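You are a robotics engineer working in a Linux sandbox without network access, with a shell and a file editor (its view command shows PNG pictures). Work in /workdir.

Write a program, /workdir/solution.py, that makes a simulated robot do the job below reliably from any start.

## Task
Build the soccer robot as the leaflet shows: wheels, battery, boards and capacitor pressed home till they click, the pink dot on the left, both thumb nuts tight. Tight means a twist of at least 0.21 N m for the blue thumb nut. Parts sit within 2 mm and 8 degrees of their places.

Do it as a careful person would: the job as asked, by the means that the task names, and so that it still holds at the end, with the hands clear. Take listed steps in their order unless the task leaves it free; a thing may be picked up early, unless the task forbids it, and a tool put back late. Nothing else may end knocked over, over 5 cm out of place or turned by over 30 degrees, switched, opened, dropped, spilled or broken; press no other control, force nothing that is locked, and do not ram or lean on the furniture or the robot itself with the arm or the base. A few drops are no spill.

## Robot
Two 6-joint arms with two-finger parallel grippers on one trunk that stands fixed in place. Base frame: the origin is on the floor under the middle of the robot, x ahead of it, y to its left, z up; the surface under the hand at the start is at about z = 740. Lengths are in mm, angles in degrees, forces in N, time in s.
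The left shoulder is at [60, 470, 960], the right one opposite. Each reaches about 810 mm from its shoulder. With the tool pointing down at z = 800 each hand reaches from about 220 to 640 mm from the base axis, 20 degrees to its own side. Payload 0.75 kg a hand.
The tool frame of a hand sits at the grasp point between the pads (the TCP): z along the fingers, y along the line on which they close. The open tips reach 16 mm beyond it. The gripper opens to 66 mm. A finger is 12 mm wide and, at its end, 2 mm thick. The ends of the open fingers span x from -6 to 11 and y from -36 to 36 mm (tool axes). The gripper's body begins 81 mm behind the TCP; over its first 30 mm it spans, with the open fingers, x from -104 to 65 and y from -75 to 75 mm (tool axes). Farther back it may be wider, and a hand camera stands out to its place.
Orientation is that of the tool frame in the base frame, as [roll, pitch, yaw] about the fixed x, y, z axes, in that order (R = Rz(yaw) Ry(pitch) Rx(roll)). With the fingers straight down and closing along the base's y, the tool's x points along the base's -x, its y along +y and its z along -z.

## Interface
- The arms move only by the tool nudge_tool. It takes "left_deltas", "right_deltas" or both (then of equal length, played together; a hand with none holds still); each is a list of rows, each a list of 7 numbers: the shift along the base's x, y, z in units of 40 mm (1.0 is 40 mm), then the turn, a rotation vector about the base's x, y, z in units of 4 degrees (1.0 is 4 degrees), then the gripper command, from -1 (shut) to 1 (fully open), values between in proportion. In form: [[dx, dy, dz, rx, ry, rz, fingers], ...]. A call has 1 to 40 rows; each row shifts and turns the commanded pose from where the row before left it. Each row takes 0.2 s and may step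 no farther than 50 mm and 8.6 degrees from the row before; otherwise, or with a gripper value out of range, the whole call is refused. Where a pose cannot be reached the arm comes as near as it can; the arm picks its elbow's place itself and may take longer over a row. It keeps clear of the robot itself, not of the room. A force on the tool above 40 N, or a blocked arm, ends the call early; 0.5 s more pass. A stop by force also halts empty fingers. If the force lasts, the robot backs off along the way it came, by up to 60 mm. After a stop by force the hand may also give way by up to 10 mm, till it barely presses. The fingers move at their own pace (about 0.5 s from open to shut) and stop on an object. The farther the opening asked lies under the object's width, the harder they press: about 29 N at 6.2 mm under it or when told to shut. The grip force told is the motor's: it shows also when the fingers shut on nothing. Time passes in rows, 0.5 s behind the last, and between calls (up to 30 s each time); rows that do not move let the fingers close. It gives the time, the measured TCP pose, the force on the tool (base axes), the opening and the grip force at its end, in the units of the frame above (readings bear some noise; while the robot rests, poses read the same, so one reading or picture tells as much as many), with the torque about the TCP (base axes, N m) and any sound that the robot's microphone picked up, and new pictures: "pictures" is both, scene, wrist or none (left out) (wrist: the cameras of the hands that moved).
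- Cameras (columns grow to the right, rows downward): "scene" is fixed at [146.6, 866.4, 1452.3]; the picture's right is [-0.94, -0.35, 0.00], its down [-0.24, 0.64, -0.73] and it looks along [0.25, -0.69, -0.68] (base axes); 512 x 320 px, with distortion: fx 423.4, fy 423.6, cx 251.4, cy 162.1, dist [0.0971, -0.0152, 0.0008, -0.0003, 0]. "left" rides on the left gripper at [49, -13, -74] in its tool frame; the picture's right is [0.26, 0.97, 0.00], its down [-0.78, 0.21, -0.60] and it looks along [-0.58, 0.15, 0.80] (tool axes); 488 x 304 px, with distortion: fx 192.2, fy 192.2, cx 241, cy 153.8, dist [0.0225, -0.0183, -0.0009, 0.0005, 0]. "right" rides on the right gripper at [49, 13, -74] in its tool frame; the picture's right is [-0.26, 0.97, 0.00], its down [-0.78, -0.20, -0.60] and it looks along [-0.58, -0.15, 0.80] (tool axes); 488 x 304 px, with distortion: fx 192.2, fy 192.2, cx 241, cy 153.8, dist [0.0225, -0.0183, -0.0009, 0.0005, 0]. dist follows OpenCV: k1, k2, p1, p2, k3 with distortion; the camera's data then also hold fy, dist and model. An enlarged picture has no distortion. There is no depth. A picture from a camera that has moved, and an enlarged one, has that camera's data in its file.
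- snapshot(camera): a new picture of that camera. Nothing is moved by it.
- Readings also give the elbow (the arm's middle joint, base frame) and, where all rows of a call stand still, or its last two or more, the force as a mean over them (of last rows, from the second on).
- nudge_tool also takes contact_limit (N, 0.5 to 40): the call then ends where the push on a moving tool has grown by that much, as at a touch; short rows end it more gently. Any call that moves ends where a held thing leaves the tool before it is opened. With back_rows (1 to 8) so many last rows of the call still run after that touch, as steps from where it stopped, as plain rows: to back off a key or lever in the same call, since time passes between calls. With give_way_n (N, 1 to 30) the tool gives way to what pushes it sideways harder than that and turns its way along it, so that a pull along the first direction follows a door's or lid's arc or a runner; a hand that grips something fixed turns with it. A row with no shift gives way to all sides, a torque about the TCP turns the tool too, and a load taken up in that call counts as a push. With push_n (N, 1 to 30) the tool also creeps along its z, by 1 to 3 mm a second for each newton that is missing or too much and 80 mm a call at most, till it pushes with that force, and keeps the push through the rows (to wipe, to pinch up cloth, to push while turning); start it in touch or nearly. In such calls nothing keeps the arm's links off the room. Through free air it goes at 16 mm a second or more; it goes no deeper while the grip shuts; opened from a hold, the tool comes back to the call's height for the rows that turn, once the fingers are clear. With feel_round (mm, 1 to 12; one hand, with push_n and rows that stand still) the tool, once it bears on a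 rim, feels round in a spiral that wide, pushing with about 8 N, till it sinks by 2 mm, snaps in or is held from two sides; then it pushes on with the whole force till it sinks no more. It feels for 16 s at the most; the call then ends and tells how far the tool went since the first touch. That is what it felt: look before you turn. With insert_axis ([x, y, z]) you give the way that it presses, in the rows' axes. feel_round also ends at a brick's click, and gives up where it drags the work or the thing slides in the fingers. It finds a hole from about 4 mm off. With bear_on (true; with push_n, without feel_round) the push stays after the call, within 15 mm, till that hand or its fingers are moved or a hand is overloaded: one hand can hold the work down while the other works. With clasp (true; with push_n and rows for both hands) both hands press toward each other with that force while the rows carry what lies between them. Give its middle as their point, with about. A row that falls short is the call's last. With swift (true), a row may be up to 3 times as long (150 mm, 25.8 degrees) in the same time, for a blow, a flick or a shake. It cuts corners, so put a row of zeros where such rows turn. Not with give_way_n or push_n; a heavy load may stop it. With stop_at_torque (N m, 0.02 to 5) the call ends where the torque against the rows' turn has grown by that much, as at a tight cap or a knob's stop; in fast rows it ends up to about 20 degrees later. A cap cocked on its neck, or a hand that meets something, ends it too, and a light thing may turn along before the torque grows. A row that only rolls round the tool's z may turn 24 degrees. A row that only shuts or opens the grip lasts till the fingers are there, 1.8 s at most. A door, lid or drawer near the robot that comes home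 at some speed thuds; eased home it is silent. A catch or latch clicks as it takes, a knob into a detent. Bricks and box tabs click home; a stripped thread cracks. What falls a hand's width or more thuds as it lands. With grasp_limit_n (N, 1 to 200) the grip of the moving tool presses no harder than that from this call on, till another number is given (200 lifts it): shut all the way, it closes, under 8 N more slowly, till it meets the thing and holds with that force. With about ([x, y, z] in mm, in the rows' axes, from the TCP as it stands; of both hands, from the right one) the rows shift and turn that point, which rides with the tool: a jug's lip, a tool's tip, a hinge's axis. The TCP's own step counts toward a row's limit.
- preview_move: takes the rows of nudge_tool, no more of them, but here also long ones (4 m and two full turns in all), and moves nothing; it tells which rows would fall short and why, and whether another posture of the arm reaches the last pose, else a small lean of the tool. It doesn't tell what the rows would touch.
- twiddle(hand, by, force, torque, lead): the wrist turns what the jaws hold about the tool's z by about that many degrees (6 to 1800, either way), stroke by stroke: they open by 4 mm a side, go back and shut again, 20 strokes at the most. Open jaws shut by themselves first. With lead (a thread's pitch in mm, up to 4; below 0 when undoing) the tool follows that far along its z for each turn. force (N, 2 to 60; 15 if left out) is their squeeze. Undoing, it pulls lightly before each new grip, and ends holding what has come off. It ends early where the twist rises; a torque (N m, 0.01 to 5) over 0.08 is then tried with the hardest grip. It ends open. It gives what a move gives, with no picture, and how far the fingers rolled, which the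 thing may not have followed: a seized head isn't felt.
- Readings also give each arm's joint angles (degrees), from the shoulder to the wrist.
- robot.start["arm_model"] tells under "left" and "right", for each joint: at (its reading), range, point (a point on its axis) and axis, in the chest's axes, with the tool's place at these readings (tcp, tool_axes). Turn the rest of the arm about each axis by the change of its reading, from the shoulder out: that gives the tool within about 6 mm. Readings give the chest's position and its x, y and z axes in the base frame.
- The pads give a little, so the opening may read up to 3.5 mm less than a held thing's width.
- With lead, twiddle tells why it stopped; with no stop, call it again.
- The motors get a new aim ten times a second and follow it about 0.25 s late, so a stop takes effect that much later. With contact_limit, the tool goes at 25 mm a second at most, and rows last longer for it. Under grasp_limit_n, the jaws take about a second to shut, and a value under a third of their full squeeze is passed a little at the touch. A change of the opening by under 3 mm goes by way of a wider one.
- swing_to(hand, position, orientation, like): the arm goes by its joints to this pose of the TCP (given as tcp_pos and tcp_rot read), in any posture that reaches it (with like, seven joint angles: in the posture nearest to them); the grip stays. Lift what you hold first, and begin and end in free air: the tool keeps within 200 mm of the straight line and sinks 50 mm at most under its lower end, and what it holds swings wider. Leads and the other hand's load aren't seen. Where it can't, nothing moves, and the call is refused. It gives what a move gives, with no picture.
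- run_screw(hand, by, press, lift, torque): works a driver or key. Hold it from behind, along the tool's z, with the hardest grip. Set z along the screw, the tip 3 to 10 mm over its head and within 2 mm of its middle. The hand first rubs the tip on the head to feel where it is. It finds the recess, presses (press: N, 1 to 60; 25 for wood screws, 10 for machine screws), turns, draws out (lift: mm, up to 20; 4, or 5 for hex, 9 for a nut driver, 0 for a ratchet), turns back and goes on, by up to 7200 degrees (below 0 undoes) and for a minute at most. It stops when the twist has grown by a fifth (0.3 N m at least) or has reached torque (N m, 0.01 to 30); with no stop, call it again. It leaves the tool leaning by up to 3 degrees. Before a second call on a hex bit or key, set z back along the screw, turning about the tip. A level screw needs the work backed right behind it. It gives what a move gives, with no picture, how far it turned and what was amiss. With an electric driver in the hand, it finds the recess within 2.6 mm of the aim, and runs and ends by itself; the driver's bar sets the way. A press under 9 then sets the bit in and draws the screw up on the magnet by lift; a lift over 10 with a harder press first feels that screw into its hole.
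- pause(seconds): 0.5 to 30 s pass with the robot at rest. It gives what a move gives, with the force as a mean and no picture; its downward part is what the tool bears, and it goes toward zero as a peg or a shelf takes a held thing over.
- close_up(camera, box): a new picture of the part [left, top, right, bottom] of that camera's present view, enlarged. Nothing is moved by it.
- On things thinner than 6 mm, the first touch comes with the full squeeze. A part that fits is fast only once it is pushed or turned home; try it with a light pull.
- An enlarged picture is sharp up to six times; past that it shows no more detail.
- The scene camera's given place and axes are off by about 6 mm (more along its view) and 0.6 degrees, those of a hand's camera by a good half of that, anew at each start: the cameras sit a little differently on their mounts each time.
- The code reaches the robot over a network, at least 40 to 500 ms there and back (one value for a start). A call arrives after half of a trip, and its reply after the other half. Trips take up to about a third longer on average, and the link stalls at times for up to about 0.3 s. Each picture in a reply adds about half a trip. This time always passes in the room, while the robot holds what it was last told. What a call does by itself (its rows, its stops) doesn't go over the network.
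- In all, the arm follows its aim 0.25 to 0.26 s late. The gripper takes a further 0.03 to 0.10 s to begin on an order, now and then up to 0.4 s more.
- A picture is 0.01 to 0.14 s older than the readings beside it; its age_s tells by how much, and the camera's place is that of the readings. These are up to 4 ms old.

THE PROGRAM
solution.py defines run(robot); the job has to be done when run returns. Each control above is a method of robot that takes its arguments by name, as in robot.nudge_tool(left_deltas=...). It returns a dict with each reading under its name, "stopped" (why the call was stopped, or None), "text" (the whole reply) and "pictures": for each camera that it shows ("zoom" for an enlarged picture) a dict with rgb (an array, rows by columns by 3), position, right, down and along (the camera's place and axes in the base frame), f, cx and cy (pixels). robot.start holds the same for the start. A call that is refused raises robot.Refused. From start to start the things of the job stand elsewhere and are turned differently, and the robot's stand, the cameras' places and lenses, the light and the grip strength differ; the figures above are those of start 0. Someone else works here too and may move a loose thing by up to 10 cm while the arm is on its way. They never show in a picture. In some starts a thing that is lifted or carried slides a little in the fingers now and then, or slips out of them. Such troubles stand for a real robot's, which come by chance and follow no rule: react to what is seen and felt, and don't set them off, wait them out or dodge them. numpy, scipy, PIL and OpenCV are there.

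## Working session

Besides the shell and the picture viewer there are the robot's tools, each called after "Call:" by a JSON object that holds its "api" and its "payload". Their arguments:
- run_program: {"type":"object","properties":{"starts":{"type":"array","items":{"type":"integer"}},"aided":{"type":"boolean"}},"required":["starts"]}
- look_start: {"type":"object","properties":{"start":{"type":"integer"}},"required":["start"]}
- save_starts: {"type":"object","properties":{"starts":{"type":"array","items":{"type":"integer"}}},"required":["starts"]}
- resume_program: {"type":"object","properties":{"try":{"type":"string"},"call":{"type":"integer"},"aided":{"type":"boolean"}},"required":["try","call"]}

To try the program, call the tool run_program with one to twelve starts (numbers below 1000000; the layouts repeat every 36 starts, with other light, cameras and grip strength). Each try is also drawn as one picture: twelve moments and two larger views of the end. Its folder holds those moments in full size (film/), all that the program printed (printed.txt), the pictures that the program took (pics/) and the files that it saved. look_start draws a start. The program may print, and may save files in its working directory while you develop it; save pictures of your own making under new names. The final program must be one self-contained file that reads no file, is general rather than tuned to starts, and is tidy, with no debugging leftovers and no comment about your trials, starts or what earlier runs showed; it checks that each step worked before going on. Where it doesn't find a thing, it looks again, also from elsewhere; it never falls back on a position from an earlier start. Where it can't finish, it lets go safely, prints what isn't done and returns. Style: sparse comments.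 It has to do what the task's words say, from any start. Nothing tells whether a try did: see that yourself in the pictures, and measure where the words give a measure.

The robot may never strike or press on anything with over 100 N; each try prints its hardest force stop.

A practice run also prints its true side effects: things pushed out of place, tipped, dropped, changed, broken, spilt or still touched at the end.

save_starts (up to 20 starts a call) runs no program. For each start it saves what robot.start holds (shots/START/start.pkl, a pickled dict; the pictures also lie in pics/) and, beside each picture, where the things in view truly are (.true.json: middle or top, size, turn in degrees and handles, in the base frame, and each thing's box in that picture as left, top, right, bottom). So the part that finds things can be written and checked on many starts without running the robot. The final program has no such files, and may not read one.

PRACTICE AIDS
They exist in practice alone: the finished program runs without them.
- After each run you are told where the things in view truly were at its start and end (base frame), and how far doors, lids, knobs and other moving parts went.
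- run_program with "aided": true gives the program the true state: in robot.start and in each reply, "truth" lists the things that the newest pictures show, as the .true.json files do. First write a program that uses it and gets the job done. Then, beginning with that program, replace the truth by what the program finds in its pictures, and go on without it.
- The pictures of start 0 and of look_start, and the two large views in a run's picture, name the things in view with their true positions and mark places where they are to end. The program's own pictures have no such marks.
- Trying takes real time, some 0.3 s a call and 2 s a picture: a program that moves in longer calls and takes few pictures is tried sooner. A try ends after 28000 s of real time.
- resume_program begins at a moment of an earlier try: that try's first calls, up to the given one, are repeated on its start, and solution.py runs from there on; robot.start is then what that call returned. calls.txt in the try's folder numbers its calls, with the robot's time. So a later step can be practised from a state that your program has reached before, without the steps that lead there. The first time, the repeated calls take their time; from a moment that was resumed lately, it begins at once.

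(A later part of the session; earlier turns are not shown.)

```bash
cd /workdir; W=200 ./tl 046_start35 985 1050 | head -50; sed -n 274,635p dev/job.py
```

```text
989 #222 find 0.86 [0.6 -0.5 -0.3] [-0.1 0 0.1] sd 0.35 
991 #223 find 0.86 [-0.1 -0.3 0.6] [0 0 -0.] sd 0.27 
994 gripped wheel 54.0 55.5 [-0.4 -0.4 0.6 0.1 -0.1 -0.1]
994 sidestep [0 0 -0.]
996 #224 find 0.81 [0.7 0.1 0.1] [0.1 -0.2 6.1] sd 0.51 
996 WAY wheel left 20.4 None right [0.5 -0.1 -0.9 -8.6 0.9 17. ]
1013 #225 find 0.81 [0 0.2 0.2] [-0.2 0.1 0 ] sd 0.76 
1013 #226 meet 0.81 [-0.7 -0.7 1.4] [-0.3 -0.5 -0.2] sd 0.35 
1015 #227 meet 0.83 [-0.3 0.2 0.5] [-0.2 0.1 -0.2] sd 0.35 
1020 taken 54.3 55.5 [-0.7 -0.3 -1.4 -0.3 -0.1 0.3]
1021 ~ heard: thud | stopped in row 1 (right hand): the held thing left the tool; the commanded pose is now the measured one
1026 ~ stopped in row 9 (left hand): the force on the tool passed its limit at 40 N (the readings are from after the stop) (hand on the other arm); the commanded pose is now the measured one
1026 TROUBLE the left arm was stopped: stopped in row 9 (left hand): the force on the tool passed its limit at 40 N (the readings are from after the stop) (hand on the other arm); the commanded pose i
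1033 WAY wheel right 9.9 True None [0.3 -0.9 0.3 -3.7 11.3 7.9]
1038 ~ stopped in row 11 (left hand): the force on the tool passed its limit at 40 N (the readings are from after the stop) (hand on the other arm); the commanded pose is now the measured one
1038 TROUBLE the left arm was stopped: stopped in row 11 (left hand): the force on the tool passed its limit at 40 N (the readings are from after the stop) (hand on the other arm); the commanded pose 
1043 WAY wheel right 14.9 True None [0.3 -0.9 0.3 -3.7 11.3 7.9]
1047 ~ stopped in row 12 (left hand): the force on the tool passed its limit at 40 N (the readings are from after the stop) (hand on the other arm); the commanded pose is now the measured one
1047 TROUBLE the left arm was stopped: stopped in row 12 (left hand): the force on the tool passed its limit at 40 N (the readings are from after the stop) (hand on the other arm); the commanded pose 
1050 WAY wheel right 19.9 True None [0.3 -0.9 0.3 -3.7 11.3 7.9]
            T, share, _ = locate(view, chassis.kind.shape, chassis.T, self.scenery(view, *built), (8, 8, 4, 3, 3, 4), 35, riders, (0, 8, -8, 16, -16))
            trace('note', 'relocated', share, misfit(chassis.kind, chassis.T, T))
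            if share > 0.6:
                move = T @ inv(chassis.T)
                for t in built:
                    t.T = move @ t.T
                self.just_found = True
                return

    # ---- taking

    def take(self, thing, hold):
        arm, kind = self.arms[hold.side], thing.kind
        self.rest(arm.partner)
        G = hold.part @ hold.grip
        arm.grip = 1.
        thing.failed.append(hold)
        self.travel(arm, back(G, STANDOFF))
        for distance, slack in ((22, thing.slack), (0, np.multiply(thing.slack, (.4, .4, .6, .7, .7, .4)))):
            T, share, _ = self.find(arm.look(box_round(thing, margin=3 * slack[0])), thing, slack, 3 * slack[0])
            if share < 0.45:
                self.world.lose(thing, thing.centre)
                raise Lost('the %s is not where it was' % kind.name)
            G, thing.T = nudged(G, misfit(kind, thing.T, T), thing.centre), T
            arm.grip = opened(hold.width) / 33 - 1
            arm.line(back(G, distance), pace=10)
            self.check(arm)
        if np.linalg.norm(arm.miss(G)[:3]) < 9:
            arm.settle(G, 1.8, tries=2)
        if np.linalg.norm(arm.miss(G)[:3]) > 4.5:
            tips = gripper(arm.side, opened(hold.width)).points
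            self.world.clutter = np.vstack([self.world.clutter, apply(arm.T @ pose(4 * Z), tips[tips[:, 2] > 5])])
            arm.adrift = True
            raise Trouble('something keeps the hand from the %s' % kind.name)
        arm.fingers(0)
        trace('note', 'gripped', kind.name, arm.width, hold.width, arm.miss(G))
        if abs(arm.width - hold.width + 1.5) > 4.5:
            thing.studied, thing.surety = False, 0
            raise Trouble('the %s is not in the grip' % kind.name)
        arm.held, self.world.carried, arm.jolted = thing, thing, abs(thing.T[2, 2]) < 0.99
        aligning = np.degrees(np.cross(thing.T[:3, :3] @ hold.grip[:3, 1], G[:3, 1]))
        aligning -= thing.T[:3, 2] * (aligning @ thing.T[:3, 2]) * (kind.name == 'capacitor')
        T = nudged(thing.T, np.r_[0, 0, 0, aligning], apply(G, (PAD, 0, TIP - 4)))
        arm.hold = hold._replace(grip=inv(T) @ G @ pose(apply(inv(G), arm.T[:3, 3]) * (1, 0, 1)))
        (way, stroke), thing.exit, out = thing.exit, (Z, 37), self.world.sidestep(thing)
        trace('note', 'sidestep', out)
        thing.failed.pop()
        if out.any():
            arm.line(pose(out + 2.5 * Z) @ arm.T, pace=5, free=False)
            self.check(arm)
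        arm.line(pose(way * (stroke + 8)) @ arm.T, pace=10, free=False)
        self.check(arm)
        self.feel(arm, arm.look(box_round(thing, arm.T @ inv(arm.hold.grip), 6)))

    def hand_over(self, giver, taker_hold):
        thing, taker = giver.held, self.arms[taker_hold.side]
        cost, T = meeting(self.world, thing.kind, giver.hold, taker_hold, True)
        thing.failed.append(taker_hold)
        if T is None:
            raise Trouble('the hands cannot meet')
        self.rest(taker)
        self.travel(giver, T @ giver.hold.grip)
        taker.grip = 1.
        self.travel(taker, back(T @ taker_hold.grip, STANDOFF))
        view = giver.look(box_round(thing, T, 10))
        view.on_table = False
        self.feel(giver, view)
        T = giver.T @ inv(giver.hold.grip)
        for distance, slack in ((22, (3, 3, 3, 1.2, 1.2, 1.2)), (0, (1.2, 1.2, 1.2, 1, 1, 1))):
            view = taker.look(box_round(thing, T, 20))
            view.on_table = False
            hand = fingers_shape(round(giver.width, 1))
            others = [(s, U) for s, U in self.scenery(view, thing) if s is not hand or U is view.tool]
            found, share, cov = locate(view, thing.kind.shape, T, others, slack, 12, [(hand, giver.hold.grip)], good=0.6)
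            trace('meet', view, [(thing.kind.shape, found), (hand, found @ giver.hold.grip)], others, share, found, T, cov)
            if share > 0.4:
                T = found
            taker.grip = opened(taker_hold.width) / 33 - 1
            taker.line(back(T @ taker_hold.grip, distance), pace=10)
            self.check(taker)
        taker.settle(T @ taker_hold.grip, 1.5, tries=2)
        taker.fingers(0)
        trace('note', 'taken', taker.width, taker_hold.width, taker.miss(T @ taker_hold.grip))
        if abs(taker.width - taker_hold.width + 1.5) > 4.5:
            raise Trouble('the %s did not change hands' % thing.kind.name)
        giver.fingers(opened(giver.hold.width, 9))
        taker.held, taker.hold, taker.jolted, giver.held = thing, thing.failed.pop(), True, None
        giver.line(back(giver.T, STANDOFF), pace=10)
        self.rest(giver)
        view = taker.look(box_round(thing, taker.T @ inv(taker_hold.grip), 6))
        view.on_table = False
        self.feel(taker, view)

    # ---- putting

    def promise(self, arm, T, camera, doubt):
        """The covariance that is left of doubt about the held part at T once it and the assembly have been seen from there."""
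        part, centre = (arm.held.kind.shape, T), apply(T, arm.held.kind.shape.mid)
        view = View(dict(rgb=np.zeros((304, 488, 3)), f=500, cx=244, cy=402, position=camera[:3, 3],
                         **dict(zip(('right', 'down', 'along'), camera[:3, :3].T))))
        built = [t for t in self.world.things if t.fitted]
        scene = [part, (gripper(arm.side, round(arm.width)), T @ arm.hold.grip), *((t.kind.shape, t.T) for t in built)]
        cov = bias(view, centre)
        for group in ([0], [k for k, t in enumerate(built, 2) if t.kind.name in ('chassis', 'deck')]):
            H = np.eye(6) / 400
            for k in group:
                e = Edges(view, *scene[k], scene[:k] + scene[k + 1:], 8, 60)
                if len(e.P) > 5:
                    W, _, across = e.place(scene[k][1])
                    J = edge_rows(view, W, across, centre)
                    H = H + 0.5 * J.T @ (J * e.weight[:, None])
            cov = cov + np.linalg.inv(H)
        return np.linalg.inv(np.linalg.inv(doubt) + np.linalg.inv(cov))

    def lookouts(self, arm, seat, goal, doubt):
        """Poses of the free hand from which its camera sees what the hand's own cannot, the best first."""
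        kind, watcher, entry = arm.held.kind, arm.partner, pose(goal.way * (goal.stroke + 12)) @ seat
        point = apply(entry, kind.shape.mid) - goal.way * (kind.lead + 60 * (kind.name == 'deck'))
        tip = carried(np.eye(3), -goal.way * kind.lead)
        tip = np.vstack([(np.eye(3) - 0.8 * np.outer(goal.way, goal.way)) @ tip[:3],
                         max(0.15, kind.shape.radius / 80 - 0.5) * (np.eye(3) - kind.round * np.outer(seat[:3, 2], seat[:3, 2])) @ tip[3:]])
        postures = [ik(arm.side, U) for U in (arm.T, seat @ arm.hold.grip, back(seat @ arm.hold.grip, STANDOFF))]
        spots = [(cost + distance / 120, V, sight * distance) for distance in np.add((190, 245, 300), max(kind.shape.radius - 35, 0))
                 for cost, _, V, sight in self.viewpoints(point, (35, 50, 62), distance)]
        options = []
        for cost, V, sight in sorted(spots, key=lambda s: s[0]):
            if options and cost + 2.5 > min(o[0] for o in options):
                break
            q = ik(watcher.side, V)
            if all(unit(sight) @ unit(o[2]) < 0.98 for o in options) and all(arms_gap(watcher.side, q, arm.side, r) > 27 for r in postures) and limb_gap(
                    arm.side, postures[0], np.linspace(point - sight, point, 12)) > 15:
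                options.append((cost + 5 * np.sqrt(np.trace(tip @ self.promise(arm, entry, V @ watcher.camera, doubt) @ tip.T)), V, sight))
        trace('note', 'watch', len(options), np.sqrt(np.trace(tip @ doubt @ tip.T)), *[(round(o[0], 1), o[2].round()) for o in sorted(options, key=lambda o: o[0])[:1]])
        return [o[1] for o in sorted(options, key=lambda o: o[0])]

    def watch(self, arm, seat, goal, fixes):
        """Bring the free hand's camera to bear on the seat as well, if there is a way."""
        for V in self.lookouts(arm, seat, goal, self.aim_at(arm, seat, goal, fixes)[2])[:3]:
            try:
                self.travel(arm.partner, V)
            except Trouble:
                continue
            arm.partner.send([arm.partner.cmd])
            fixes[arm.partner] = EYE, None
            return

    def glimpse(self, arm, eye, seat, fixes):
        """A picture of the held part and its seat, and the covariance (about the part) with which this eye knows the chassis, or None."""
        thing, T = arm.held, arm.T @ inv(arm.hold.grip)
        centre = apply(T, thing.kind.shape.mid)
        view = eye.look(np.vstack([box_round(thing, T, 5), box_round(thing, seat, 38)]))
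        fix, cov = self.sight(view, fixes[eye][0])
        if fix is not None:
            fixes[eye] = fix, cov
        elif fixes[eye][1] is None:
            return view, None
        else:
            cov = fixes[eye][1] + spread((.5, .5, .5, .2, .2, .3))
        lever = carried(np.eye(3), centre - self.world.chassis.centre)
        return view, 2 * lever @ cov @ lever.T + bias(view, centre)

    def aim_at(self, arm, seat, goal, fixes):
        """Look at the part and its seat with the cameras in fixes. Gives the tool's pose at the seat, the part's leading point and the covariance."""
        kind, way, watcher = arm.held.kind, goal.way, arm.partner
        known = list(fixes.values())
        view, own = self.glimpse(arm, arm, seat, fixes)
        in_hand = 2 * self.feel(arm, view, fixes[arm][0])
        doubt = in_hand + (spread((2, 2, 2, .6, .6, 1)) if own is None else own)
        tool = inv(fixes[arm][0]) @ arm.T
        T = tool @ inv(arm.hold.grip)
        view, other = self.glimpse(arm, watcher, seat, fixes) if watcher in fixes else (None, None)
        if watcher in fixes and all(a is b for a, b in zip(known, fixes.values())):
            if not self.just_found if own is None and other is None else kind.name == 'motor':
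                raise Shifted('the chassis is not where it was')
        if other is not None:
            fix = fixes[watcher][0]
            seen, share, cov = self.grope(arm, view, fix @ tool, fix, spread((2.5, 2.5, 2.5, 1, 1, 1)))
            centre, gain = apply(T, kind.shape.mid), np.linalg.inv(doubt + 2 * cov + other)
            news = misfit(kind, T, inv(fix) @ seen)
            if share > (0.45 if news @ gain @ news < 60 else 0.7):
                trace('note', 'news', news, news @ gain @ news, in_hand @ gain @ news)
                arm.hold = arm.hold._replace(grip=inv(nudged(T, in_hand @ gain @ news, centre)) @ tool)
                T, doubt = nudged(T, doubt @ gain @ news, centre), doubt - doubt @ gain @ doubt
        height = np.clip(-misfit(kind, T, seat)[:3] @ way, 0, goal.stroke)
        miss = misfit(kind, T, pose(way * height) @ seat)
        trace('note', 'aim', miss, np.sqrt(np.diag(doubt)))
        G = pose(-way * height) @ nudged(arm.T, miss, apply(arm.T @ inv(arm.hold.grip), kind.shape.mid))
        return G, apply(inv(arm.hold.grip), kind.shape.mid) - kind.lead * way @ arm.T[:3, :3], doubt

    def approach(self, arm, seat, goal, fixes):
        """Bring the part just before its seat, in one direction, so that the joints' friction does not turn round."""
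        way, aside = goal.way, np.zeros(3)
        for attempt in range(3):
            for height in (12, 6, 2.5):
                if height > 3:
                    G, lead, _ = self.aim_at(arm, seat, goal, fixes)
                arm.creep(pose(way * (goal.stroke + height) + aside) @ G, lead, way)
                self.check(arm)
                off = arm.miss(G, lead)[:3]
                left, off = -off @ way, off - way * (off @ way)
                aside = np.clip(aside + 0.35 * off * (height < 10), -1.5, 1.5)
                trace('note', 'near', left - goal.stroke, off, arm.miss(G, lead)[3:], arm.force)
                if left < goal.stroke + 3.5 and height < 10:
                    break
            if np.linalg.norm(off) < 1.4 + 0.4 * attempt or attempt == 2:
                return pose(aside) @ G, lead
            arm.line(pose(way * (goal.stroke + 19)) @ G, pace=8)

    def slide(self, arm, G, lead, goal, rocks=()):
        """Lead the part toward its seat, rocking it by these amounts where it catches."""
        name, way, rocks, idle, aside = arm.held.kind.name, goal.way, list(rocks), arm.force @ goal.way, np.zeros(3)
        lag, most = (3.5, 5) if name == 'wheel' else (4.5, 7)
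        left = aim = -arm.miss(G, lead)[:3] @ way
        arm.jolted = True
        while left > -1 and 'snap' not in arm.heard:
            step = 2.5 if left > goal.stroke - 8 or left < 8 or left - aim > 2 else min(9, left - 5)
            aim = max(min(aim, left) - step, left - max(step, lag), -4)
            arm.creep(pose(way * aim + aside) @ G, lead, way, free=False)
            was, left = left, -arm.miss(G, lead)[:3] @ way
            off = arm.miss(pose(way * left) @ G, lead)
            trace('note', 'down', aim, left, off, arm.force, arm.heard)
            self.check(arm)
            if name in CLICKS:
                if left < 2.5 and arm.force @ way > idle + 9:
                    return
                at_mouth = goal.stroke - 2.8 < left < goal.stroke + 2.5 and was - left < 1.5
                aside = np.clip(aside + 0.6 * off[:3], -2.5, 2.5) if at_mouth else aside / 2
            if was - left < 0.9 and (left - aim > lag - 1.3 or aim == -4):
                if arm.force @ way < idle + 2 and lag < most and aim > -4:
                    lag += 2
                    continue
                if left < (LET_GO['motor'] - 1 if name == 'motor' else 2.5) or not rocks:
                    return
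                arm.rock(pose(way * aim + aside) @ G, lead, way, rocks.pop(0))
                left = -arm.miss(G, lead)[:3] @ way
                trace('note', 'rocked', left, arm.miss(pose(way * left) @ G, lead), arm.force, arm.heard)
                self.check(arm)

    def release(self, arm):
        arm.relax()
        arm.fingers(opened(arm.hold.width, 5))
        arm.held = self.world.carried = None
        arm.line(back(arm.T, 30), pace=8, free=False)
        arm.grip = 1.
        arm.line(pose(Z * 15) @ back(arm.T, 20))

    def insert(self, arm, seat, goal, fixes):
        """Try to bring the held part home. Tells whether it is far enough in to be let go."""
        name, way, left = arm.held.kind.name, goal.way, np.inf
        G, lead = self.approach(arm, seat, goal, fixes)
        for rocks in ([1.3], [2.2], [1.5], []):
            self.slide(arm, G, lead, goal, rocks)
            if 'snap' in arm.heard:
                return True
            G, lead, _ = self.aim_at(arm, seat, goal, fixes)
            was, left = left, -arm.miss(G, lead)[:3] @ way
            trace('note', 'left', left, arm.miss(pose(way * left) @ G, lead), arm.force, arm.heard)
            if np.linalg.norm(arm.miss(G)[3:]) > 7:
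                return left < LET_GO.get(name, 0)
            if left < (goal.stroke - 5 if name in CLICKS else LET_GO[name] if name == 'motor' else 1.5) or left > was - 0.8:
                break
        if name not in CLICKS or left > goal.stroke - 4 or np.linalg.norm(np.cross(arm.miss(G, lead)[:3], way)) > 3.5:
            return left < LET_GO.get(name, 0)
        for force in range(6, 13 if name == 'wheel' else 25, 3):
            arm.push(G, -way * force, lead)
            trace('note', 'push', force, arm.miss(G, lead), arm.force, arm.heard, arm.reply['stopped'])
            self.check(arm)
            if 'snap' in arm.heard:
                return True
        arm.relax()
        return 'snap' in arm.heard

    def lead_in(self, arm, place, goal, fixes):
        """Make several tries at the seat, each aimed a little differently."""
        kind = arm.held.kind
        for twist, lift in ((0, 0.4), (4, 1.2), (-4, 0), (8, 0.8), (-8, 0))[:5 if kind.name == 'capacitor' else 3]:
            if np.linalg.norm(misfit(kind, inv(place.grip), inv(arm.hold.grip)) / (7, 7, 7, 12, 12, 12)) > 1:
                raise Trouble('the %s has moved between the fingers' % kind.name)
            if self.insert(arm, pose(Z * lift * (kind.name == 'wheel')) @ place.part @ spin(Z, twist * (kind.name == 'capacitor')), goal, fixes):
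                return
            self.withdraw(arm)
            if 'snap' in arm.heard:
                return
        raise Trouble('the %s does not go in' % kind.name)

    def put(self, arm, goal):
        thing, way, name = arm.held, goal.way, arm.held.kind.name
        place = min((Station(self.world, arm.side, thing, goal, arm.hold, askew).best(0) for askew in (False, True)), key=lambda h: h.cost)
        thing.failed.append(arm.hold)
        if not np.isfinite(place.cost):
            raise Trouble('the %s cannot be put on its place with this grip' % name)
        self.rest(arm.partner)
        poses = [pose(way * (goal.stroke + height)) @ place.part @ arm.hold.grip for height in (32, 21)]
        self.travel(arm, min(poses, key=lambda G: strain(ik(arm.side, G)) // 3 if np.isfinite(strain(ik(arm.side, G))) else np.inf))
        arm.heard = ''
        if not goal.final:
            self.feel(arm, arm.look(box_round(thing, arm.T @ inv(arm.hold.grip), 8)))
            G = place.part @ arm.hold.grip
            arm.line(pose(way * goal.stroke) @ G, pace=8)
            self.slide(arm, pose(-2 * way) @ G, np.zeros(3), goal)
            thing.T, thing.slack, thing.failed = place.part, (4, 4, 1.5, .5, .5, 5), []
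            return self.release(arm)
        above = pose(way * (goal.stroke + 21)) @ place.part
        arm.line(above @ arm.hold.grip, pace=8)
        self.check(arm)
        fixes = {arm: (EYE, None)}
        self.watch(arm, place.part, goal, fixes)
        arm.way_out = way, apply(above, thing.kind.shape.mid)
        try:
            self.lead_in(arm, place, goal, fixes)
        except Trouble:
            if arm.held:
                self.withdraw(arm)
            if not arm.held or 'snap' not in arm.heard:
                raise
        snapped, arm.way_out, self.just_found = 'snap' in arm.heard, None, False
        thing.T, thing.fitted = goal.T, True
        self.release(arm)
        self.verify(thing, goal, list(fixes)[::-1], snapped)

    def withdraw(self, arm):
        """Draw the held part straight back out of its seat, unless it clicks home as the strain goes."""
        (way, clear), arm.jolted = arm.way_out, True
        if arm.adrift:
            arm.relax()
        for most in (3, 200):
            gap = (clear - apply(arm.T @ inv(arm.hold.grip), arm.held.kind.shape.mid)) @ way
            if gap > 2 and 'snap' not in arm.heard:
                arm.line(pose(way * min(gap, most)) @ arm.T, pace=6, free=False)
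                self.check(arm)
        if arm.adrift and 'snap' not in arm.heard:
            arm.anchor()

    def measure(self, thing, first, within):
        """Where a fitted part truly is, from as many sides as it takes to know it that well; None if it is not seen."""
        T, cov, seen = thing.T, spread((2, 2, 3, 3, 3, 3)), False
        for view in itertools.chain(first, self.glances(thing.centre, thing.kind.shape.radius + 45, (45, 60), 230, 3)):
            fix, _ = self.sight(view, EYE, thing)
            if fix is not None:
                found, share, tight = self.find(view, thing, cov, 10, fix @ T, fix)
                if share > 0.5:
                    T, cov, seen = inv(fix) @ found, tight + spread([0.25] * 6), True
                    trace('note', 'after', misfit(thing.kind, thing.T, T), np.sqrt(np.diag(cov)))
                    if cov[2, 2] < within ** 2 and in_place(thing, T, within):
                        break
        return T if seen else None

    def verify(self, thing, goal, eyes, snapped):
        """Make sure that the part has stayed in its place; if not, count it as loose again."""
        name, within = thing.kind.name, 2 if snapped or thing.kind.name == 'nut' else 0.7
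        T = self.measure(thing, (eye.look(box_round(thing, margin=35)) for eye in eyes), within)
        if snapped if T is None else in_place(thing, T, within):
            return
        thing.fitted = False
        if T is None:
            self.world.lose(thing, thing.centre)
            raise Lost('the %s is not in its place' % name)
        thing.T, thing.slack, thing.exit = T, (2, 2, 2, 2, 2, 2), (goal.way, goal.stroke + 12)
        raise Trouble('the %s does not sit in its place' % name)

    # ---- getting on
```

```bash
cd /workdir; W=170 ./tl 046_start32 517 750 'sight\|find\|news' | head -90
```

```text
517 down 2.3 1.0 [0.3 -0.6 0 0 0 -0.1] [-14.9 -15.7 0.2] 
518 down -1.5 -0.2 [-0.3 -1.1 0 -0.3 0.3 0 ] [5.7 8. 7.3] 
520 down -4 -0.1 [-0.4 -1.1 0 -0.2 0.4 0 ] [-6.4 -7.2 5.7] 
520 aim [0.4 0.1 0 1.1 -0.8 0.6] [0.4 0.3 0.4 0.9 1.1 0.7]
520 left 0.4 [0.6 0.4 0 1.1 -0.8 0.6] [-6.4 -7.2 5.7] 
527 after [0.3 -0.4 -0.2 0.2 -0.2 0.5] [0.7 1.5 0.6 1.7 2.5 0.9]
527 SAVED 19 call 274 min 18 cpu 68 rss 294
527 WAY motor left 9.2 True None [-0.9 0 -0.5 9. 0 34.1]
563 gripped motor 23.9 25 [0.8 0.2 0.6 0.2 -0.2 -0.3]
563 sidestep [0 0 -0.]
566 WAY motor left 2.5 True None [-0.3 0.8 -0.5 3.3 -8.6 33.2]
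575 aim [2.2 -2.7 -17.9 -0.3 -0.2 0.2] [0.5 0.4 1.2 1.5 1.5 0.7]
575 watch 3 0.9 (np.float64(4.3), array([12., 164., -97.]))
584 aim [0.4 -3. -19.6 0.3 0.2 -0.2] [0.3 0.3 0.4 0.8 1. 0.4]
587 near 8.6 [3.1 -1.8 0 ] [-0.4 -0.4 0.1] [-7.5 5.8 1.4]
587 aim [4. -2. -8.8 -0.3 -0.2 0 ] [0.3 0.3 0.4 0.8 1. 0.4]
589 near 2.6 [3.3 -2.4 0 ] [-0.4 -0.2 0.3] [-8.2 7.2 1.2]
591 aim [0.9 -2.2 -14. -0.5 -0.3 0.1] [0.3 0.3 0.4 0.8 1. 0.4]
593 near 10.2 [0.8 -1.3 0 ] [-0.1 0.5 -0.2] [11.5 -7.4 -4.7]
593 aim [1.3 -1.2 -9.7 0.3 0.2 -0.1] [0.3 0.3 0.4 0.8 1. 0.4]
596 near 2.1 [0.6 0.3 0 ] [-0.2 -0.3 0.4] [-10.7 6.9 1.5]
597 down 17.6 16.6 [0.2 -1. 0 0.1 -0.1 0.2] [-4.6 3. 1.8] 
598 down 14.1 13.7 [-0.1 -1.4 0 -0.2 -0.1 0.2] [-10.2 8.4 3.5] 
599 down 11.2 12.6 [-0.4 -0.7 0 0.1 0 0 ] [-1.5 3.5 7.7] 
601 down 8.7 12.4 [-0.5 -0.8 0 0 0.1 0.2] [-17.5 13.8 6.7] 
605 rocked 10.8 [-0.5 -1.3 0 0.2 -0.1 0.1] [0.6 3. 9.4] 
606 down 6.3 10.6 [-0.7 -1.4 0 0.1 0.2 0.3] [-8.5 10.3 11.1] 
606 aim [-1.5 -1.6 0 3.7 2.6 -0.3] [0.3 0.3 0.4 0.9 1. 0.5]
606 left 10.7 [-2. -0.7 0 3.7 2.6 -0.3] [-8.5 10.3 11.1] 
609 down 8.2 13.0 [-1.9 -1.7 0 0.4 0.4 0.1] [-15.1 12.8 7. ] 
610 down 6.5 12.9 [-2. -1.8 0 0.1 0.4 0.2] [-10.2 10.9 8.5] 
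612 down 4.4 12.7 [-2.2 -1.8 0 0.1 0.5 0.4] [-12.8 13.5 11.3] 
617 rocked 5.8 [0.2 -2.2 0 -0.1 -0.1 0.2] [-4.1 4.6 4.9] 
618 down 1.9 5.4 [0 -1.9 0 -0.1 0 0.1] [-9.6 10.7 9.3] 
620 down -0.6 4.9 [-0.3 -1.9 0 -0.1 0 0.1] [-11.8 13.6 11.2] 
621 down -3.1 3.9 [-0.3 -1.5 0 0 0.2 0.5] [-19.6 18.1 13.5] 
623 down -4 3.1 [-0.1 -1.1 0 0 0.2 0.5] [-18.9 16.7 12.1] 
623 aim [0.4 -1.9 0 8.1 5.8 -0.9] [0.3 0.3 0.4 1.1 1.4 0.6]
623 left 2.4 [-0.8 -0.1 0 8.1 5.8 -0.9] [-18.9 16.7 12.1] 
630 after [-0.8 1.7 0.1 -2.1 -1.5 -0.7] [0.3 0.5 1.4 2.5 2.8 0.8]
650 after [-0.3 1.8 2.9 -5.9 -4.2 -0.4] [0.3 0.8 0.6 3.3 4.6 1. ]
665 after [-0.4 1.5 2.6 -7. -5. 0.5] [0.4 0.6 0.4 4.6 6.6 1.2]
682 after [-0.4 1.6 2.6 -6.9 -4.9 0.8] [0.4 0.3 0.3 4.4 6.2 1.2]
682 TROUBLE the motor does not sit in its place
682 WAY motor left 15.0 True None [0.9 0 -0.5 -9. 0 34.1]
725 gripped motor 24.4 25 [0.6 0.4 0.4 -0.1 0.2 0.1]
725 sidestep [0 0 -0.]
727 ~ stopped in row 6 (left hand): the force on the tool passed its limit at 40 N (the readings are from after the stop); the commanded pose is now the measured one
727 TROUBLE the left arm was stopped: stopped in row 6 (left hand): the force on the tool passed its limit at 40 N (the readings are from after the stop); the commanded p
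727 WAY motor left 2.8 True None [0.9 0 -0.5 -8.4 -0.2 34.2]
732 anchoring [5.6 -1.9 16.1 -1.4 -1.3 0.4]
735 aim [0.3 0.6 -20.5 -0.5 -0.4 -0.4] [2. 2. 2.1 1.7 1.6 1.2]
735 watch 17 3.0 (np.float64(8.3), array([12., 164., -97.]))
746 TROUBLE the chassis is not where it was
```

```bash
cd /workdir; W=170 ./tl 046_start62 715 1240 'sight\|news' | head -150
```

```text
716 #136 find 0.92 [-0.1 0.7 -0.5] [-0.7 0.7 1. ] sd 2.22 
716 after [-0.1 0.7 -0.5 -0.7 0.7 1. ] [0.6 1.1 0.8 2.1 2.2 0.4]
716 #138 find 0.76 [0.2 0.1 -0.1] [0.1 -0.1 -0.1] sd 2.22 
716 after [0.1 0.9 -0.7 -0.6 0.6 0.9] [0.3 0.3 0.4 2.1 2.2 0.4]
716 SAVED 16 call 386 min 28 cpu 181 rss 391
716 WAY wheel left 3.9 True None [-0.6 0 -0.8 5.2 0 19.8]
733 #139 find 0.84 [-0.2 -1.6 -0.7] [0.1 -0.2 0.2] sd 0.2 
734 #140 find 0.76 [-0.3 -0.1 0.1] [0 -0.1 0 ] sd 0.15 
737 gripped wheel 53.6 55.5 [-0.3 0.3 -0.3 0.4 0 -0.1]
737 sidestep [0 0 -0.]
739 #141 find 0.79 [1. -1.5 0 ] [-0.5 1.1 -5.8] sd 0.16 
739 WAY wheel left 0.9 True None [0.7 -0.1 -0.8 -5.7 2.3 19.9]
748 ~ stopped in row 32 (left hand): the held thing left the tool; the commanded pose is now the measured one
748 dropped at width 0.0
748 TROUBLE the wheel slipped out
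753 WAY wheel left 3.9 True None [-0.6 0 -0.8 5.2 0 19.8]
762 #142 find 0.83 [-0.9 -2. -2.4] [-0.1 0.2 0 ] sd 0.18 
764 #143 find 0.80 [-0.2 -0.1 0 ] [0 0.1 -0.1] sd 0.15 
767 gripped wheel 51.1 55.5 [-0.8 -0.6 -2.7 -0.1 0 0 ]
767 sidestep [0 0 -0.]
769 #144 find 0.83 [1.6 -2.7 0.1] [1.2 3.5 0.9] sd 0.17 
769 WAY wheel left 0.9 True None [0 -0.7 -0.7 0.9 8.7 22. ]
780 #146 find 0.88 [0.3 0 0.2] [-1.2 -0.6 0.7] sd 0.35 
780 aim [11. -17.9 -0.2 1. 0.7 -0.9] [2. 2. 2. 0.8 0.7 1.1]
780 watch 13 2.9 (np.float64(7.3), array([-14., 163., -97.]))
790 #148 find 0.88 [0.1 -0.1 0 ] [-0.4 -0.3 0.3] sd 0.34 
790 #150 find 0.85 [-1.5 1.6 0.4] [1.9 -0.1 -0.9] sd 0.64 
790 aim [12.3 -18.9 -0.4 0.7 0.5 -0.6] [0.4 1.3 0.8 0.5 0.4 0.6]
791 near 11.4 [-0.7 -0.5 0.4] [0.1 -0.1 -0.1] [-8.2 4.1 3.4]
791 #152 find 0.87 [0.1 0.1 0.1] [-0.3 -0.2 0.3] sd 0.38 
791 #154 find 0.83 [-3.5 2.4 0.1] [2.1 -0.1 -1.3] sd 0.61 
791 aim [7.7 -10.4 0.5 0 0 0.2] [0.3 1.2 0.8 0.5 0.4 0.6]
793 near 5.2 [0.2 0.2 -0.1] [-0.2 0.2 0.3] [-7.3 3.9 3.2]
794 near 2.3 [0.6 0.4 1.2] [0.1 0.1 0 ] [-7.5 3.5 3.4]
795 down 9.8 9.3 [0.4 0.3 0.6 0.2 0.3 -0.1] [-9. 4.3 3. ] 
796 down 6.8 6.8 [-0.3 -0.2 0 0.2 0.2 -0.2] [-7.5 4.2 3.1] 
797 down 4.3 4.6 [-0.2 -0.1 0.4 0.2 0.2 -0.2] [-7. 5.2 3.2] 
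798 down 1.8 2.3 [0 0 -0.2 0.1 0.2 -0.3] [-7.4 3.8 3.3] 
799 down -0.7 0.9 [1. 0.7 0.5 0.1 0.2 0.3] [-8.6 4.3 4.8] 
800 ~ heard: snap
800 down -2.6 -0.7 [0.6 0.4 0.2 0.1 0.3 0.4] [-12.1 8.1 7.4] heard: snap
805 #156 find 0.78 [0.1 1.4 -0.4] [-3.4 5.9 -0.5] sd 0.48 
805 after [0.2 1.4 -0.4 0.6 0.4 -0.5] [0.3 0.4 0.4 0.5 0.4 0.4]
805 SAVED 15 call 433 min 31 cpu 187 rss 391
805 WAY wheel left 6.2 True None [-0.8 0 -0.6 7. 0 18.8]
820 #157 find 0.81 [0 -4. -1.4] [0 0 -0.1] sd 0.22 
822 #158 find 0.72 [-0.1 -0.2 0 ] [0 0 0.1] sd 0.16 
826 gripped wheel 53.6 55.5 [0.1 1. 0.4 0.3 0.1 0 ]
826 sidestep [0 0 -0.]
828 #159 find 0.79 [1.3 0 0.6] [-0.3 -1.4 1.9] sd 0.21 
828 WAY wheel left 2.0 True None [-0.1 0.8 -0.6 0.3 -8.4 17.9]
837 #161 find 0.88 [-0.3 0 0.2] [0 0.4 -0.3] sd 0.34 
837 aim [-14.8 -14.4 -0.9 0.2 -0.2 1. ] [0.5 1.2 1.2 0.6 0.8 0.6]
837 watch 6 1.6 (np.float64(5.1), array([15., 232., -78.]))
846 #163 find 0.86 [0 0 0.] [0 0.1 0 ] sd 0.35 
846 #165 find 0.82 [-0.1 2.6 2.1] [0.8 -0.3 1. ] sd 1.03 
846 aim [-14.6 -16.3 -2.6 -0.1 0.1 0.9] [0.3 0.5 0.3 0.5 0.4 0.5]
848 near 12.7 [0.2 -0.2 -2.4] [-0.2 0.2 0.7] [15.1 -4.3 -6.6]
848 #167 find 0.81 [0 0 -0.1] [0.1 0.1 -0.1] sd 0.37 
848 #169 find 0.87 [-0.5 1.6 0.6] [0.9 0 1.1] sd 0.93 
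848 aim [-8.8 -8.3 -1.1 -0.2 0.2 0.5] [0.3 0.5 0.3 0.5 0.4 0.5]
850 near 5.3 [0.9 -0.9 -2. ] [-0.1 0.2 0.5] [15.3 -3.3 -7.3]
851 near 1.8 [0.7 -0.7 -1.2] [-0.2 0.2 0.2] [12.1 -2.1 -7.2]
853 #171 find 0.88 [0.1 -0.1 -0.1] [0 0.1 -0.2] sd 0.35 
853 #173 find 0.86 [0 1.9 1.3] [1.1 -0.3 0.8] sd 0.96 
853 aim [-14. -13.9 1. -0.2 0.2 0.2] [0.3 0.5 0.3 0.5 0.4 0.5]
854 near 11.0 [-0.4 0.4 2.8] [0.3 -0.2 0.7] [6. -0.9 1.7]
854 #175 find 0.81 [-0.1 0 0 ] [0 0.1 -0.2] sd 0.37 
854 #177 find 0.88 [-0.2 2.3 0.9] [0.9 -0.1 0.7] sd 0.92 
854 aim [-8. -7.3 3.1 0.4 -0.4 0.6] [0.3 0.5 0.3 0.5 0.4 0.5]
856 near 4.4 [-0.6 0.6 -0.1] [0.1 0.1 0.4] [15.1 -4.5 -6.5]
857 near 2.2 [-0.8 0.8 0.3] [-0.1 0 0.2] [15.6 -3.2 -6.8]
858 down 9.7 9.7 [0 0 -1.1 -0.1 0 0.1] [15.1 -3.1 -7.8] 
859 down 7.2 6.9 [-0.1 0.1 -0.9 -0.1 0 0.1] [16.1 -3.8 -7.6] 
860 down 4.4 4.4 [0.2 -0.2 -1. -0.1 0.1 0.2] [15.3 -4. -7.6] 
861 down 1.9 2.1 [-0.1 0.1 -1. -0.1 0.1 0.2] [14.3 -4.3 -7.3] 
862 down -0.6 1.3 [-0.2 0.2 -1.5 0 0.2 0 ] [16.1 -3.2 -7.1] 
863 down -2.2 1.2 [-0.3 0.3 -1.6 -0.1 0.1 -0.1] [15.2 -2.8 -6.7] 
864 down -4 1.1 [-0.1 0.1 -1.1 0 0.2 -0.2] [15.9 -2.5 -7.8] 
864 #179 find 0.84 [0 -0.1 -0.1] [-0.1 0.1 -0.2] sd 0.36 
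864 #181 find 0.83 [-0.3 1.2 0.9] [0.8 0.2 0.8] sd 1.18 
864 aim [0.1 -0.1 -0.1 -0.1 0.1 -0.1] [0.3 0.4 0.3 0.5 0.4 0.5]
864 left 1.1 [0.1 -0.1 -0.1 -0.1 0.1 -0.1] [15.9 -2.5 -7.8] 
866 ~ heard: snap
866 push 6 [0.3 -0.1 -0.1 0.1 -0.2 -0.2] [10.2 3.5 0.9] heard: snap None
871 #183 find 0.82 [-0.1 1.7 -0.5] [0.2 1.8 0 ] sd 1.0 
871 after [0 1.7 -0.5 -0.8 0.8 0 ] [0.3 1. 0.4 0.8 0.6 0.7]
871 SAVED 14 call 478 min 34 cpu 191 rss 391
871 WAY wheel left 9.5 None right [0 0 -1. 3. 0 18.1]
888 #184 find 0.89 [0.8 -3.2 -1.1] [0 0.2 0 ] sd 0.31 
890 #185 find 0.87 [-0.4 -0.2 0.1] [0 0.1 0 ] sd 0.22 
893 gripped wheel 53.8 55.5 [0.7 0.6 -0.5 0.2 -0.2 0.1]
893 sidestep [0 0 -0.]
895 #186 find 0.89 [0.2 -1.2 0.5] [-1.2 0 -10.6] sd 0.3 
895 WAY wheel left 9.1 None right [0 0 -1. 1.9 1.4 18.1]
915 #187 find 0.90 [-0.1 0.1 0.2] [0.2 0.2 -0.3] sd 0.3 
915 #188 meet 0.60 [-0.2 -1.9 -0.7] [-0.2 -0.1 0.4] sd 0.37 
917 #189 meet 0.64 [-0.2 0.1 -0.3] [0.1 0.2 -0.1] sd 0.31 
920 taken 54.7 55.5 [-0.4 0 1.1 0 -0.2 0 ]
930 #190 find 0.81 [0 0 0.4] [-0.5 -0.2 0.1] sd 0.2 
930 WAY wheel right 4.1 True None [0 1. 0 0 -9.8 4.7]
939 #192 find 0.85 [0.1 -0.1 -0.2] [0 -0.2 0.2] sd 0.31 
939 aim [13.2 16.1 0 -0.1 0 0.9] [0.9 0.5 1.1 0.6 0.5 0.5]
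939 watch 8 1.2 (np.float64(5.3), array([79., -219., -76.]))
947 #194 find 0.83 [0 0 -0.] [0 0.1 0 ] sd 0.31 
947 aim [13.2 16.2 0.1 0 0 1. ] [0.9 0.5 1.1 0.6 0.5 0.5]
949 near 12.5 [0.3 -0.2 0.9] [-0.1 -0.2 0.1] [-10.5 -14.1 1.2]
949 #197 find 0.83 [0 0 0.] [0 0 0.1] sd 0.31 
949 aim [7.5 9.9 1. 0 0 0 ] [0.8 0.5 1. 0.6 0.5 0.5]
950 near 6.3 [0 0 0.9] [0 0 0.3] [-11.4 -15.4 0.9]
951 near 3.3 [0 0 1.] [0.1 0 0.2] [-11.1 -14.9 0.8]
952 down 10.8 10.5 [0 0 0 0 0.1 0.4] [-10.9 -16. 2. ] 
953 down 8.0 10.1 [0 0 0.2 0.3 -0.5 0.1] [-11.9 -16.2 3.1] 
954 down 6.6 9.4 [0.2 -0.1 0.5 0.4 -0.5 0.4] [-11.8 -14.8 3.2] 
956 down 4.1 9.3 [0.2 -0.1 0.7 1. -0.9 0.4] [-13.2 -16.7 4.7] 
960 rocked 9.4 [-0.4 0.3 0.1 0.9 -1. 0.7] [-18.4 -25.2 1. ] 
962 down 3.9 9.5 [-0.3 0.2 2.4 0.9 -1.2 0.3] [-7.8 -12.1 3.6] 
962 #200 find 0.86 [-0.1 -0.1 0.1] [1. -0.7 0.3] sd 0.32 
962 #202 find 0.83 [-0.3 -1.2 0.3] [-0.4 0 0.6] sd 0.97 
962 aim [-0.5 1. 0.8 0.2 -0.2 -0.3] [0.3 0.4 0.4 0.5 0.4 0.5]
962 left 10.5 [-0.8 0.6 0.8 0.2 -0.2 -0.3] [-7.8 -12.1 3.6] 
964 down 8.0 10.7 [-0.9 0.7 1.3 0.3 -0.1 0.3] [-12.4 -19.4 1.7] 
969 rocked 10.5 [0.9 -0.7 5.9 0.6 -0.3 -0.2] [-5.3 -7.1 -0.2] 
971 down 7.0 10.3 [0.7 -0.5 3.1 0.8 -1. 0.3] [-6.6 -9.4 2. ] 
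972 down 4.8 7.8 [0.2 -0.2 1.4 0.6 -0.8 0.4] [-14.6 -20.8 2. ] 
973 down 2.3 5.9 [0.1 -0.1 3. 1. -0.8 0.2] [-6.2 -8.7 2. ] 
975 down 0.4 5.6 [0 0 3.8 1.2 -1. 0.2] [-21.4 -30.2 2.9] 
975 #204 find 0.29 [0.8 1. 4.9] [1.2 1.4 0.2] sd 0.62 
975 #205 find 0.31 [0.5 1.9 6.2] [4.8 -0.4 1.6] sd 0.59 
975 #206 find 0.41 [0.3 -0.8 -0.1] [1. -0.8 0.5] sd 0.75 
975 #207 find 0.24 [1. 2.5 2.2] [-1.1 1.1 -1.1] sd 0.98 
975 #208 find 0.79 [0 -0.1 0.2] [2.4 -1.6 0.5] sd 0.81 
975 #210 find 0.75 [-0.7 -1.1 1.1] [0.2 0 0.4] sd 1.69 
975 aim [-0.2 0.2 3.9 -18.7 13. -7. ] [0.4 0.5 0.4 1. 0.7 0.6]
975 left 5.4 [0.5 -0.4 0.9 -18.7 13. -7. ] [-21.4 -30.2 2.9] 
981 TROUBLE the wheel has between the fingers
986 WAY wheel right 13.2 None left [0 0.9 0.4 0 -6.7 -0.2]
1010 #211 find 0.67 [0 0.1 0 ] [-0.3 0.1 -0.8] sd 0.76 
1010 #212 meet 0.77 [1.8 3.8 -0.3] [0.6 0.1 -2.9] sd 0.8 
1013 #213 meet 0.72 [0 -0.1 0.2] [-0.4 0.4 -0.1] sd 0.52 
1017 taken 14.8 16.0 [-0.8 -0.6 -1.7 0.1 0.3 0.1]
1018 ~ heard: thud | stopped in row 1 (left hand): the held thing left the tool; the commanded pose is now the measured one
1020 ~ heard: thud
1027 #214 find 0.09 [0.2 0.3 -0.4] [0 0 0.2] sd 0.9 
1027 #215 find 0.10 [1. 3.1 -3.6] [4.4 -3.1 -1.8] sd 1.22 
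1027 #216 find 0.09 [-0.1 0.2 -0.1] [-0.1 0 -0.3] sd 1.04 
1027 #217 find 0.10 [0.9 3. -3.7] [3.2 -2. -1.2] sd 1.25 
1027 #218 find 0.10 [0.8 1.8 -1.6] [-2. 1.6 1.1] sd 1.89 
1027 #219 find 0.09 [0.8 4. -6.6] [0 0.3 1.2] sd 1.05 
1027 #220 find 0.12 [-0.2 -0.3 0.2] [-0.3 0.3 0.2] sd 1.25 
```

```bash
cd /workdir; cat dev/arm.py | sed -n 1,230p
```

```text
# ---------------------------------------------------------------- one arm

# Spread of the small shifts (mm) and turns (degrees) by which each joint and the camera may differ from the readings.
ERRORS = np.array([[.5, .5, .5, .1, .1, .7], [.5, .5, .5, .1, .7, .1], [.7, .7, .7, .1, .7, .1], [.7, .7, .7, .15, .15, 3],
                   [.7, 1.5, .7, .25, 3, .15], [.7, .7, .5, .25, .25, 3], [.3, .3, .3, .35, .35, .35]])
STIFFNESS = np.array([3.6, 4.2, 5., 1.5, 1.8, 1.2])
# What the command has to lead the joints by, as first guess and spread: each joint's sag, each joint's friction,
# the growth of both with the shoulder's load, and the offset (mm) of the commanded point.
LEADS = np.array([[0, -1.6, -.5, 0, -.08, 0, .12, 1.25, .3, .08, .12, .1, -1.5, .7, 0, 0, 0],
                  [.08, .3, .15, .1, .1, .1, .05, .25, .1, .05, .06, .05, .4, .3, .8, .8, .8]])


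def without_shoulder(J, way):
    """The joint turns that come nearest to a wanted move of the tool, above all across the way, while the shoulder rests."""
    weights = 0.6 * np.eye(6)
    weights[:3, :3] = np.eye(3) - 0.6 * np.outer(way, way)
    A = weights @ J * (np.arange(6) != 1)
    return np.linalg.solve(A.T @ A + 0.01 * np.eye(6), A.T @ weights)


class Arm:
    """Moves one arm to true poses, allowing for its errors and for the friction in its joints."""

    def __init__(self, robot, side):
        self.robot, self.side = robot, side
        self.errors = np.zeros((7, 6))
        self.leads, self.doubt = LEADS[0].copy(), np.diag(LEADS[1] ** 2)
        self.grip, self.held, self.hold, self.way_out, self.heard, self.partner = 1., None, None, None, '', None
        self.take(robot.start)
        self.cmd, self.adrift, self.jolted = self.q, True, False
        pic = robot.start['pictures'][side]
        self.lens = pic['f'], pic['cx'], pic['cy']
        given = View(pic).read
        self.nominal = pose((48.55, -13 if side == 'left' else 13, -74.25), self.read[:3, :3].T @ given[:3, :3])
        self.shift = (self.read @ self.nominal - given)[:3, 3]
        self.mount = self.nominal

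    def take(self, reply):
        side = self.side
        self.reply = reply
        self.read = pose(reply[side + '_tcp_pos'], Rot.from_euler('xyz', reply[side + '_tcp_rot'], degrees=True).as_matrix())
        joints = np.delete(reply[side + '_joint angles'], 2) * SIGNS[side]
        q = ik(side, self.read)
        self.q = q if np.abs(q - joints).max() < 1.5 else joints
        self.width = float(reply[side + '_grip_width'])
        self.force = np.array(reply[side + '_force'], float)
        self.heard += ' '.join(line for line in reply.get('text', '').splitlines() if line.startswith('heard'))
        trace('reply', self, reply)

    def frames(self, q):
        """The frame before each joint and, last, the true pose of the tool."""
        out = [pose(SHOULDER[self.side])]
        for a, axis, link, e in zip(q, AXES, LINKS, self.errors):
            out.append(out[-1] @ pose(e[:3], turn(e[3:])) @ spin(axis, a) @ pose(link))
        return out

    def true(self, q):
        return self.frames(q)[-1]

    @property
    def T(self):
        return self.true(self.q)

    @property
    def camera(self):
        """The camera's pose in the tool frame."""
        return pose(self.errors[6, :3], turn(self.errors[6, 3:])) @ self.mount

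    @property
    def offsets(self):
        return (self.errors[:6, 3:] * AXES).sum(1)

    def aim(self, G):
        """The joint readings at which the tool truly is at G."""
        q = ik(self.side, G) - self.offsets
        if np.isnan(q).any():
            return q
        for _ in range(3):
            T, J = self.true(q), jacobian(self.side, q + self.offsets)
            miss = np.r_[G[:3, 3] - T[:3, 3], rotvec(G[:3, :3] @ T[:3, :3].T)]
            q = q + np.linalg.solve(J.T @ J + 0.003 * np.eye(6), J.T @ miss)
        return q

    def terms(self, q, way):
        points, _, T = chain(self.side, q)
        out = np.linalg.norm((np.vstack([points[2:4], T[:3, 3]]) - points[0])[:, :2], axis=1)
        load = np.eye(6)[1] * (out @ (0.3, 0.4, 0.3) / 400 - 1.2)
        return np.c_[np.eye(6), np.eye(6) * way, load, load * way, np.linalg.pinv(jacobian(self.side, q), 1e-3)[:, :3]]

    def band(self, q):
        """How far the command has to lead each joint to move it down (first row) or up."""
        return np.sort([self.terms(q, way) @ self.leads for way in (-1, 1)], axis=0)

    def learn(self, start, moved):
        """Refine the leads by the joints that were driven to the end of the last move."""
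        sure = (np.sign(moved) * (self.q - start) > (.15, .25, .6, .4, .5, .4)) & (np.abs(moved) > 0.07)
        self.doubt += np.diag((LEADS[1] / np.where(np.arange(len(self.leads)) < 6, 4, 25)) ** 2)
        for row, lead, noise in zip(self.terms(self.q, np.sign(moved))[sure], (self.cmd - self.q)[sure], np.array([.07, .2, .25, .2, .22, .2])[sure]):
            miss = lead - row @ self.leads
            gain = self.doubt @ row / (row @ self.doubt @ row + noise ** 2 * (1 + row[-3:] @ row[-3:]) + miss ** 2 / 3)
            self.leads += gain * miss
            self.doubt -= np.outer(gain, row @ self.doubt)

    def anchor(self):
        """Make the commanded pose known: rows only ever shift it."""
        self.leads[-3:] = self.doubt[-3:] = self.doubt[:, -3:] = 0
        self.doubt[-3:, -3:] = np.diag(LEADS[1, -3:] ** 2)
        q = self.q + self.band(self.q).mean(0)
        T = fk(self.side, q)
        self.take(self.robot.swing_to(hand=self.side, position=T[:3, 3].tolist(), like=np.insert(q * SIGNS[self.side], 2, 0).tolist(),
                                      orientation=Rot.from_matrix(T[:3, :3]).as_euler('xyz', degrees=True).tolist()))
        self.cmd, self.adrift = q, False

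    def send(self, commands, **options):
        """Run rows through these joint commands."""
        rows, last = [], fk(self.side, self.cmd)
        for c in commands:
            T = fk(self.side, c)
            step = np.r_[(T[:3, 3] - last[:3, 3]) / 40, rotvec(T[:3, :3] @ last[:3, :3].T) / 4]
            n = max(1, int(np.ceil(max(np.linalg.norm(step[:3]) / 1.2, np.linalg.norm(step[3:]) / 2.1))))
            rows += [[*map(float, step / n), float(self.grip)]] * n
            last = T
        for k in range(0, len(rows), 40):
            self.take(self.robot.nudge_tool(**{self.side + '_deltas': rows[k:k + 40]}, **options))
            if 'out of reach' in self.reply['text']:
                self.reply['stopped'] = 'out of reach'
            if self.reply['stopped']:
                for arm in (self, self.partner):
                    arm.cmd, arm.adrift = arm.q, True
                return self.reply
        self.cmd = np.array(commands[-1])
        return self.reply

    def follow(self, path, free=True, **options):
        """Lead the joints through these readings. In free air, learn from where they end."""
        commands, start, q, lead = [], self.q, self.q, self.cmd - self.q
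        for goal in path:
            low, high = self.band(goal)
            fresh = np.clip(lead + 15 * (goal - q), low, high)
            if np.abs(fresh - lead).max() > 0.7 and len(path) > 1:
                commands.append(q + fresh)
            commands.append(goal + fresh)
            moved, q, lead = goal - q, goal, fresh
        self.send(commands + commands[-1:], **options)
        trace('joints', self, start, path, commands, free)
        if free and not self.adrift:
            self.learn(start if len(path) < 4 else np.array(path[-4]), moved)
        return self.reply

    def line(self, G, pace=15., **options):
        """Move the tool straight to G, by about pace mm a row."""
        T = self.T
        shift, twist = G[:3, 3] - T[:3, 3], rotvec(G[:3, :3] @ T[:3, :3].T)
        n = max(1, int(np.ceil(max(np.linalg.norm(shift), 4 * np.linalg.norm(twist)) / pace)))
        path = [self.aim(pose(T[:3, 3] + s * shift, turn(s * twist) @ T[:3, :3])) for s in np.arange(1, n + 1) / n]
        if np.isnan(path).any():
            raise Trouble('a straight move leaves the reach of the arm')
        return self.follow(path, **options)

    def leverage(self, q, point):
        """How one degree of each joint moves a point of the tool, and turns it."""
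        J = jacobian(self.side, q + self.offsets)
        J[:3] += np.radians(np.cross(J[3:].T, self.T[:3, :3] @ point)).T
        return J

    def creep(self, G, point, way, pace=5., **options):
        """A short step along the way to G. The other joints stand in where the shoulder would have to turn round."""
        q, step = self.aim(G), self.miss(G, point)[:3]
        if np.isnan(q).any():
            raise Trouble('a short step leaves the reach of the arm')
        least = self.q[1] + 0.06 * np.sign(self.cmd[1] - self.q[1] - self.band(self.q)[:, 1].mean())
        if (q[1] - least) * (least - self.q[1]) < 0:
            J = self.leverage(q, point)
            lost = J[:, 1] * (q[1] - least)
            extra = without_shoulder(J, way) @ lost
            lost -= J @ extra
            if abs(lost[:3] @ way) < 0.2 * abs(step @ way) + 0.4 and np.linalg.norm(np.cross(lost[:3], way)) < 0.4 and np.linalg.norm(lost[3:]) < 1.5:
                q += extra + np.eye(6)[1] * (least - q[1])
        return self.follow(np.linspace(self.q, q, int(np.linalg.norm(step) / pace) + 2)[1:], **options)

    def rock(self, G, point, way, radius):
        """Bear on toward G while a point of the tool circles across the way."""
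        q, across = self.aim(G), np.linalg.svd(way[None])[2][1:]
        circle = np.vstack([polygon(0.6 * radius, 7), polygon(radius, 9), [[0, 0]]]) @ across
        return self.follow(q + circle @ without_shoulder(self.leverage(q, point), way)[:, :3].T, free=False)

    def miss(self, G, point=(0, 0, 0)):
        """Shift of a point of the tool, and turn, from here to G."""
        T = self.T
        return np.r_[apply(G, point) - apply(T, point), rotvec(G[:3, :3] @ T[:3, :3].T)]

    def settle(self, G, within=0.6, point=(0, 0, 0), tries=4, **options):
        for _ in range(tries):
            miss = self.miss(G, point)
            if np.linalg.norm(miss[:3]) < within and np.linalg.norm(miss[3:]) < 0.7:
                break
            self.line(G, **options)

    def push(self, G, force, point=(0, 0, 0), rows=2):
        """Aim at G and bear on with this force, acting at a point of the tool."""
        q = self.aim(G)
        joints, axes, T = chain(self.side, q)
        torque = np.cross(axes, apply(T, point) - joints) @ force / 1000
        low, high = self.band(q)
        goal = q + (low + high) / 2 + (high - low) / 2 * np.clip(2 * torque, -1, 1) + torque / STIFFNESS
        return self.send([*np.linspace(self.cmd, goal, rows + 1)[1:], goal])

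    def relax(self):
        return self.send([self.q + self.band(self.q).mean(0)] * 2)

    def fingers(self, width, **options):
        self.grip = float(np.clip(width / 33 - 1, -1, 1))
        return self.send([self.cmd], **options)

    def view(self, pic):
        view = View(pic)
        view.arm, view.width = self, self.width
        view.q = ik(self.side, pose(self.shift) @ view.read @ inv(self.nominal))
        if not np.abs(view.q - self.q).max() < 3:
            view.q = self.q
        return self.place(view)

    def place(self, view):
        view.tool = self.true(view.q)
        view.T = view.tool @ self.camera
        return view

    def zoom(self, box):
```

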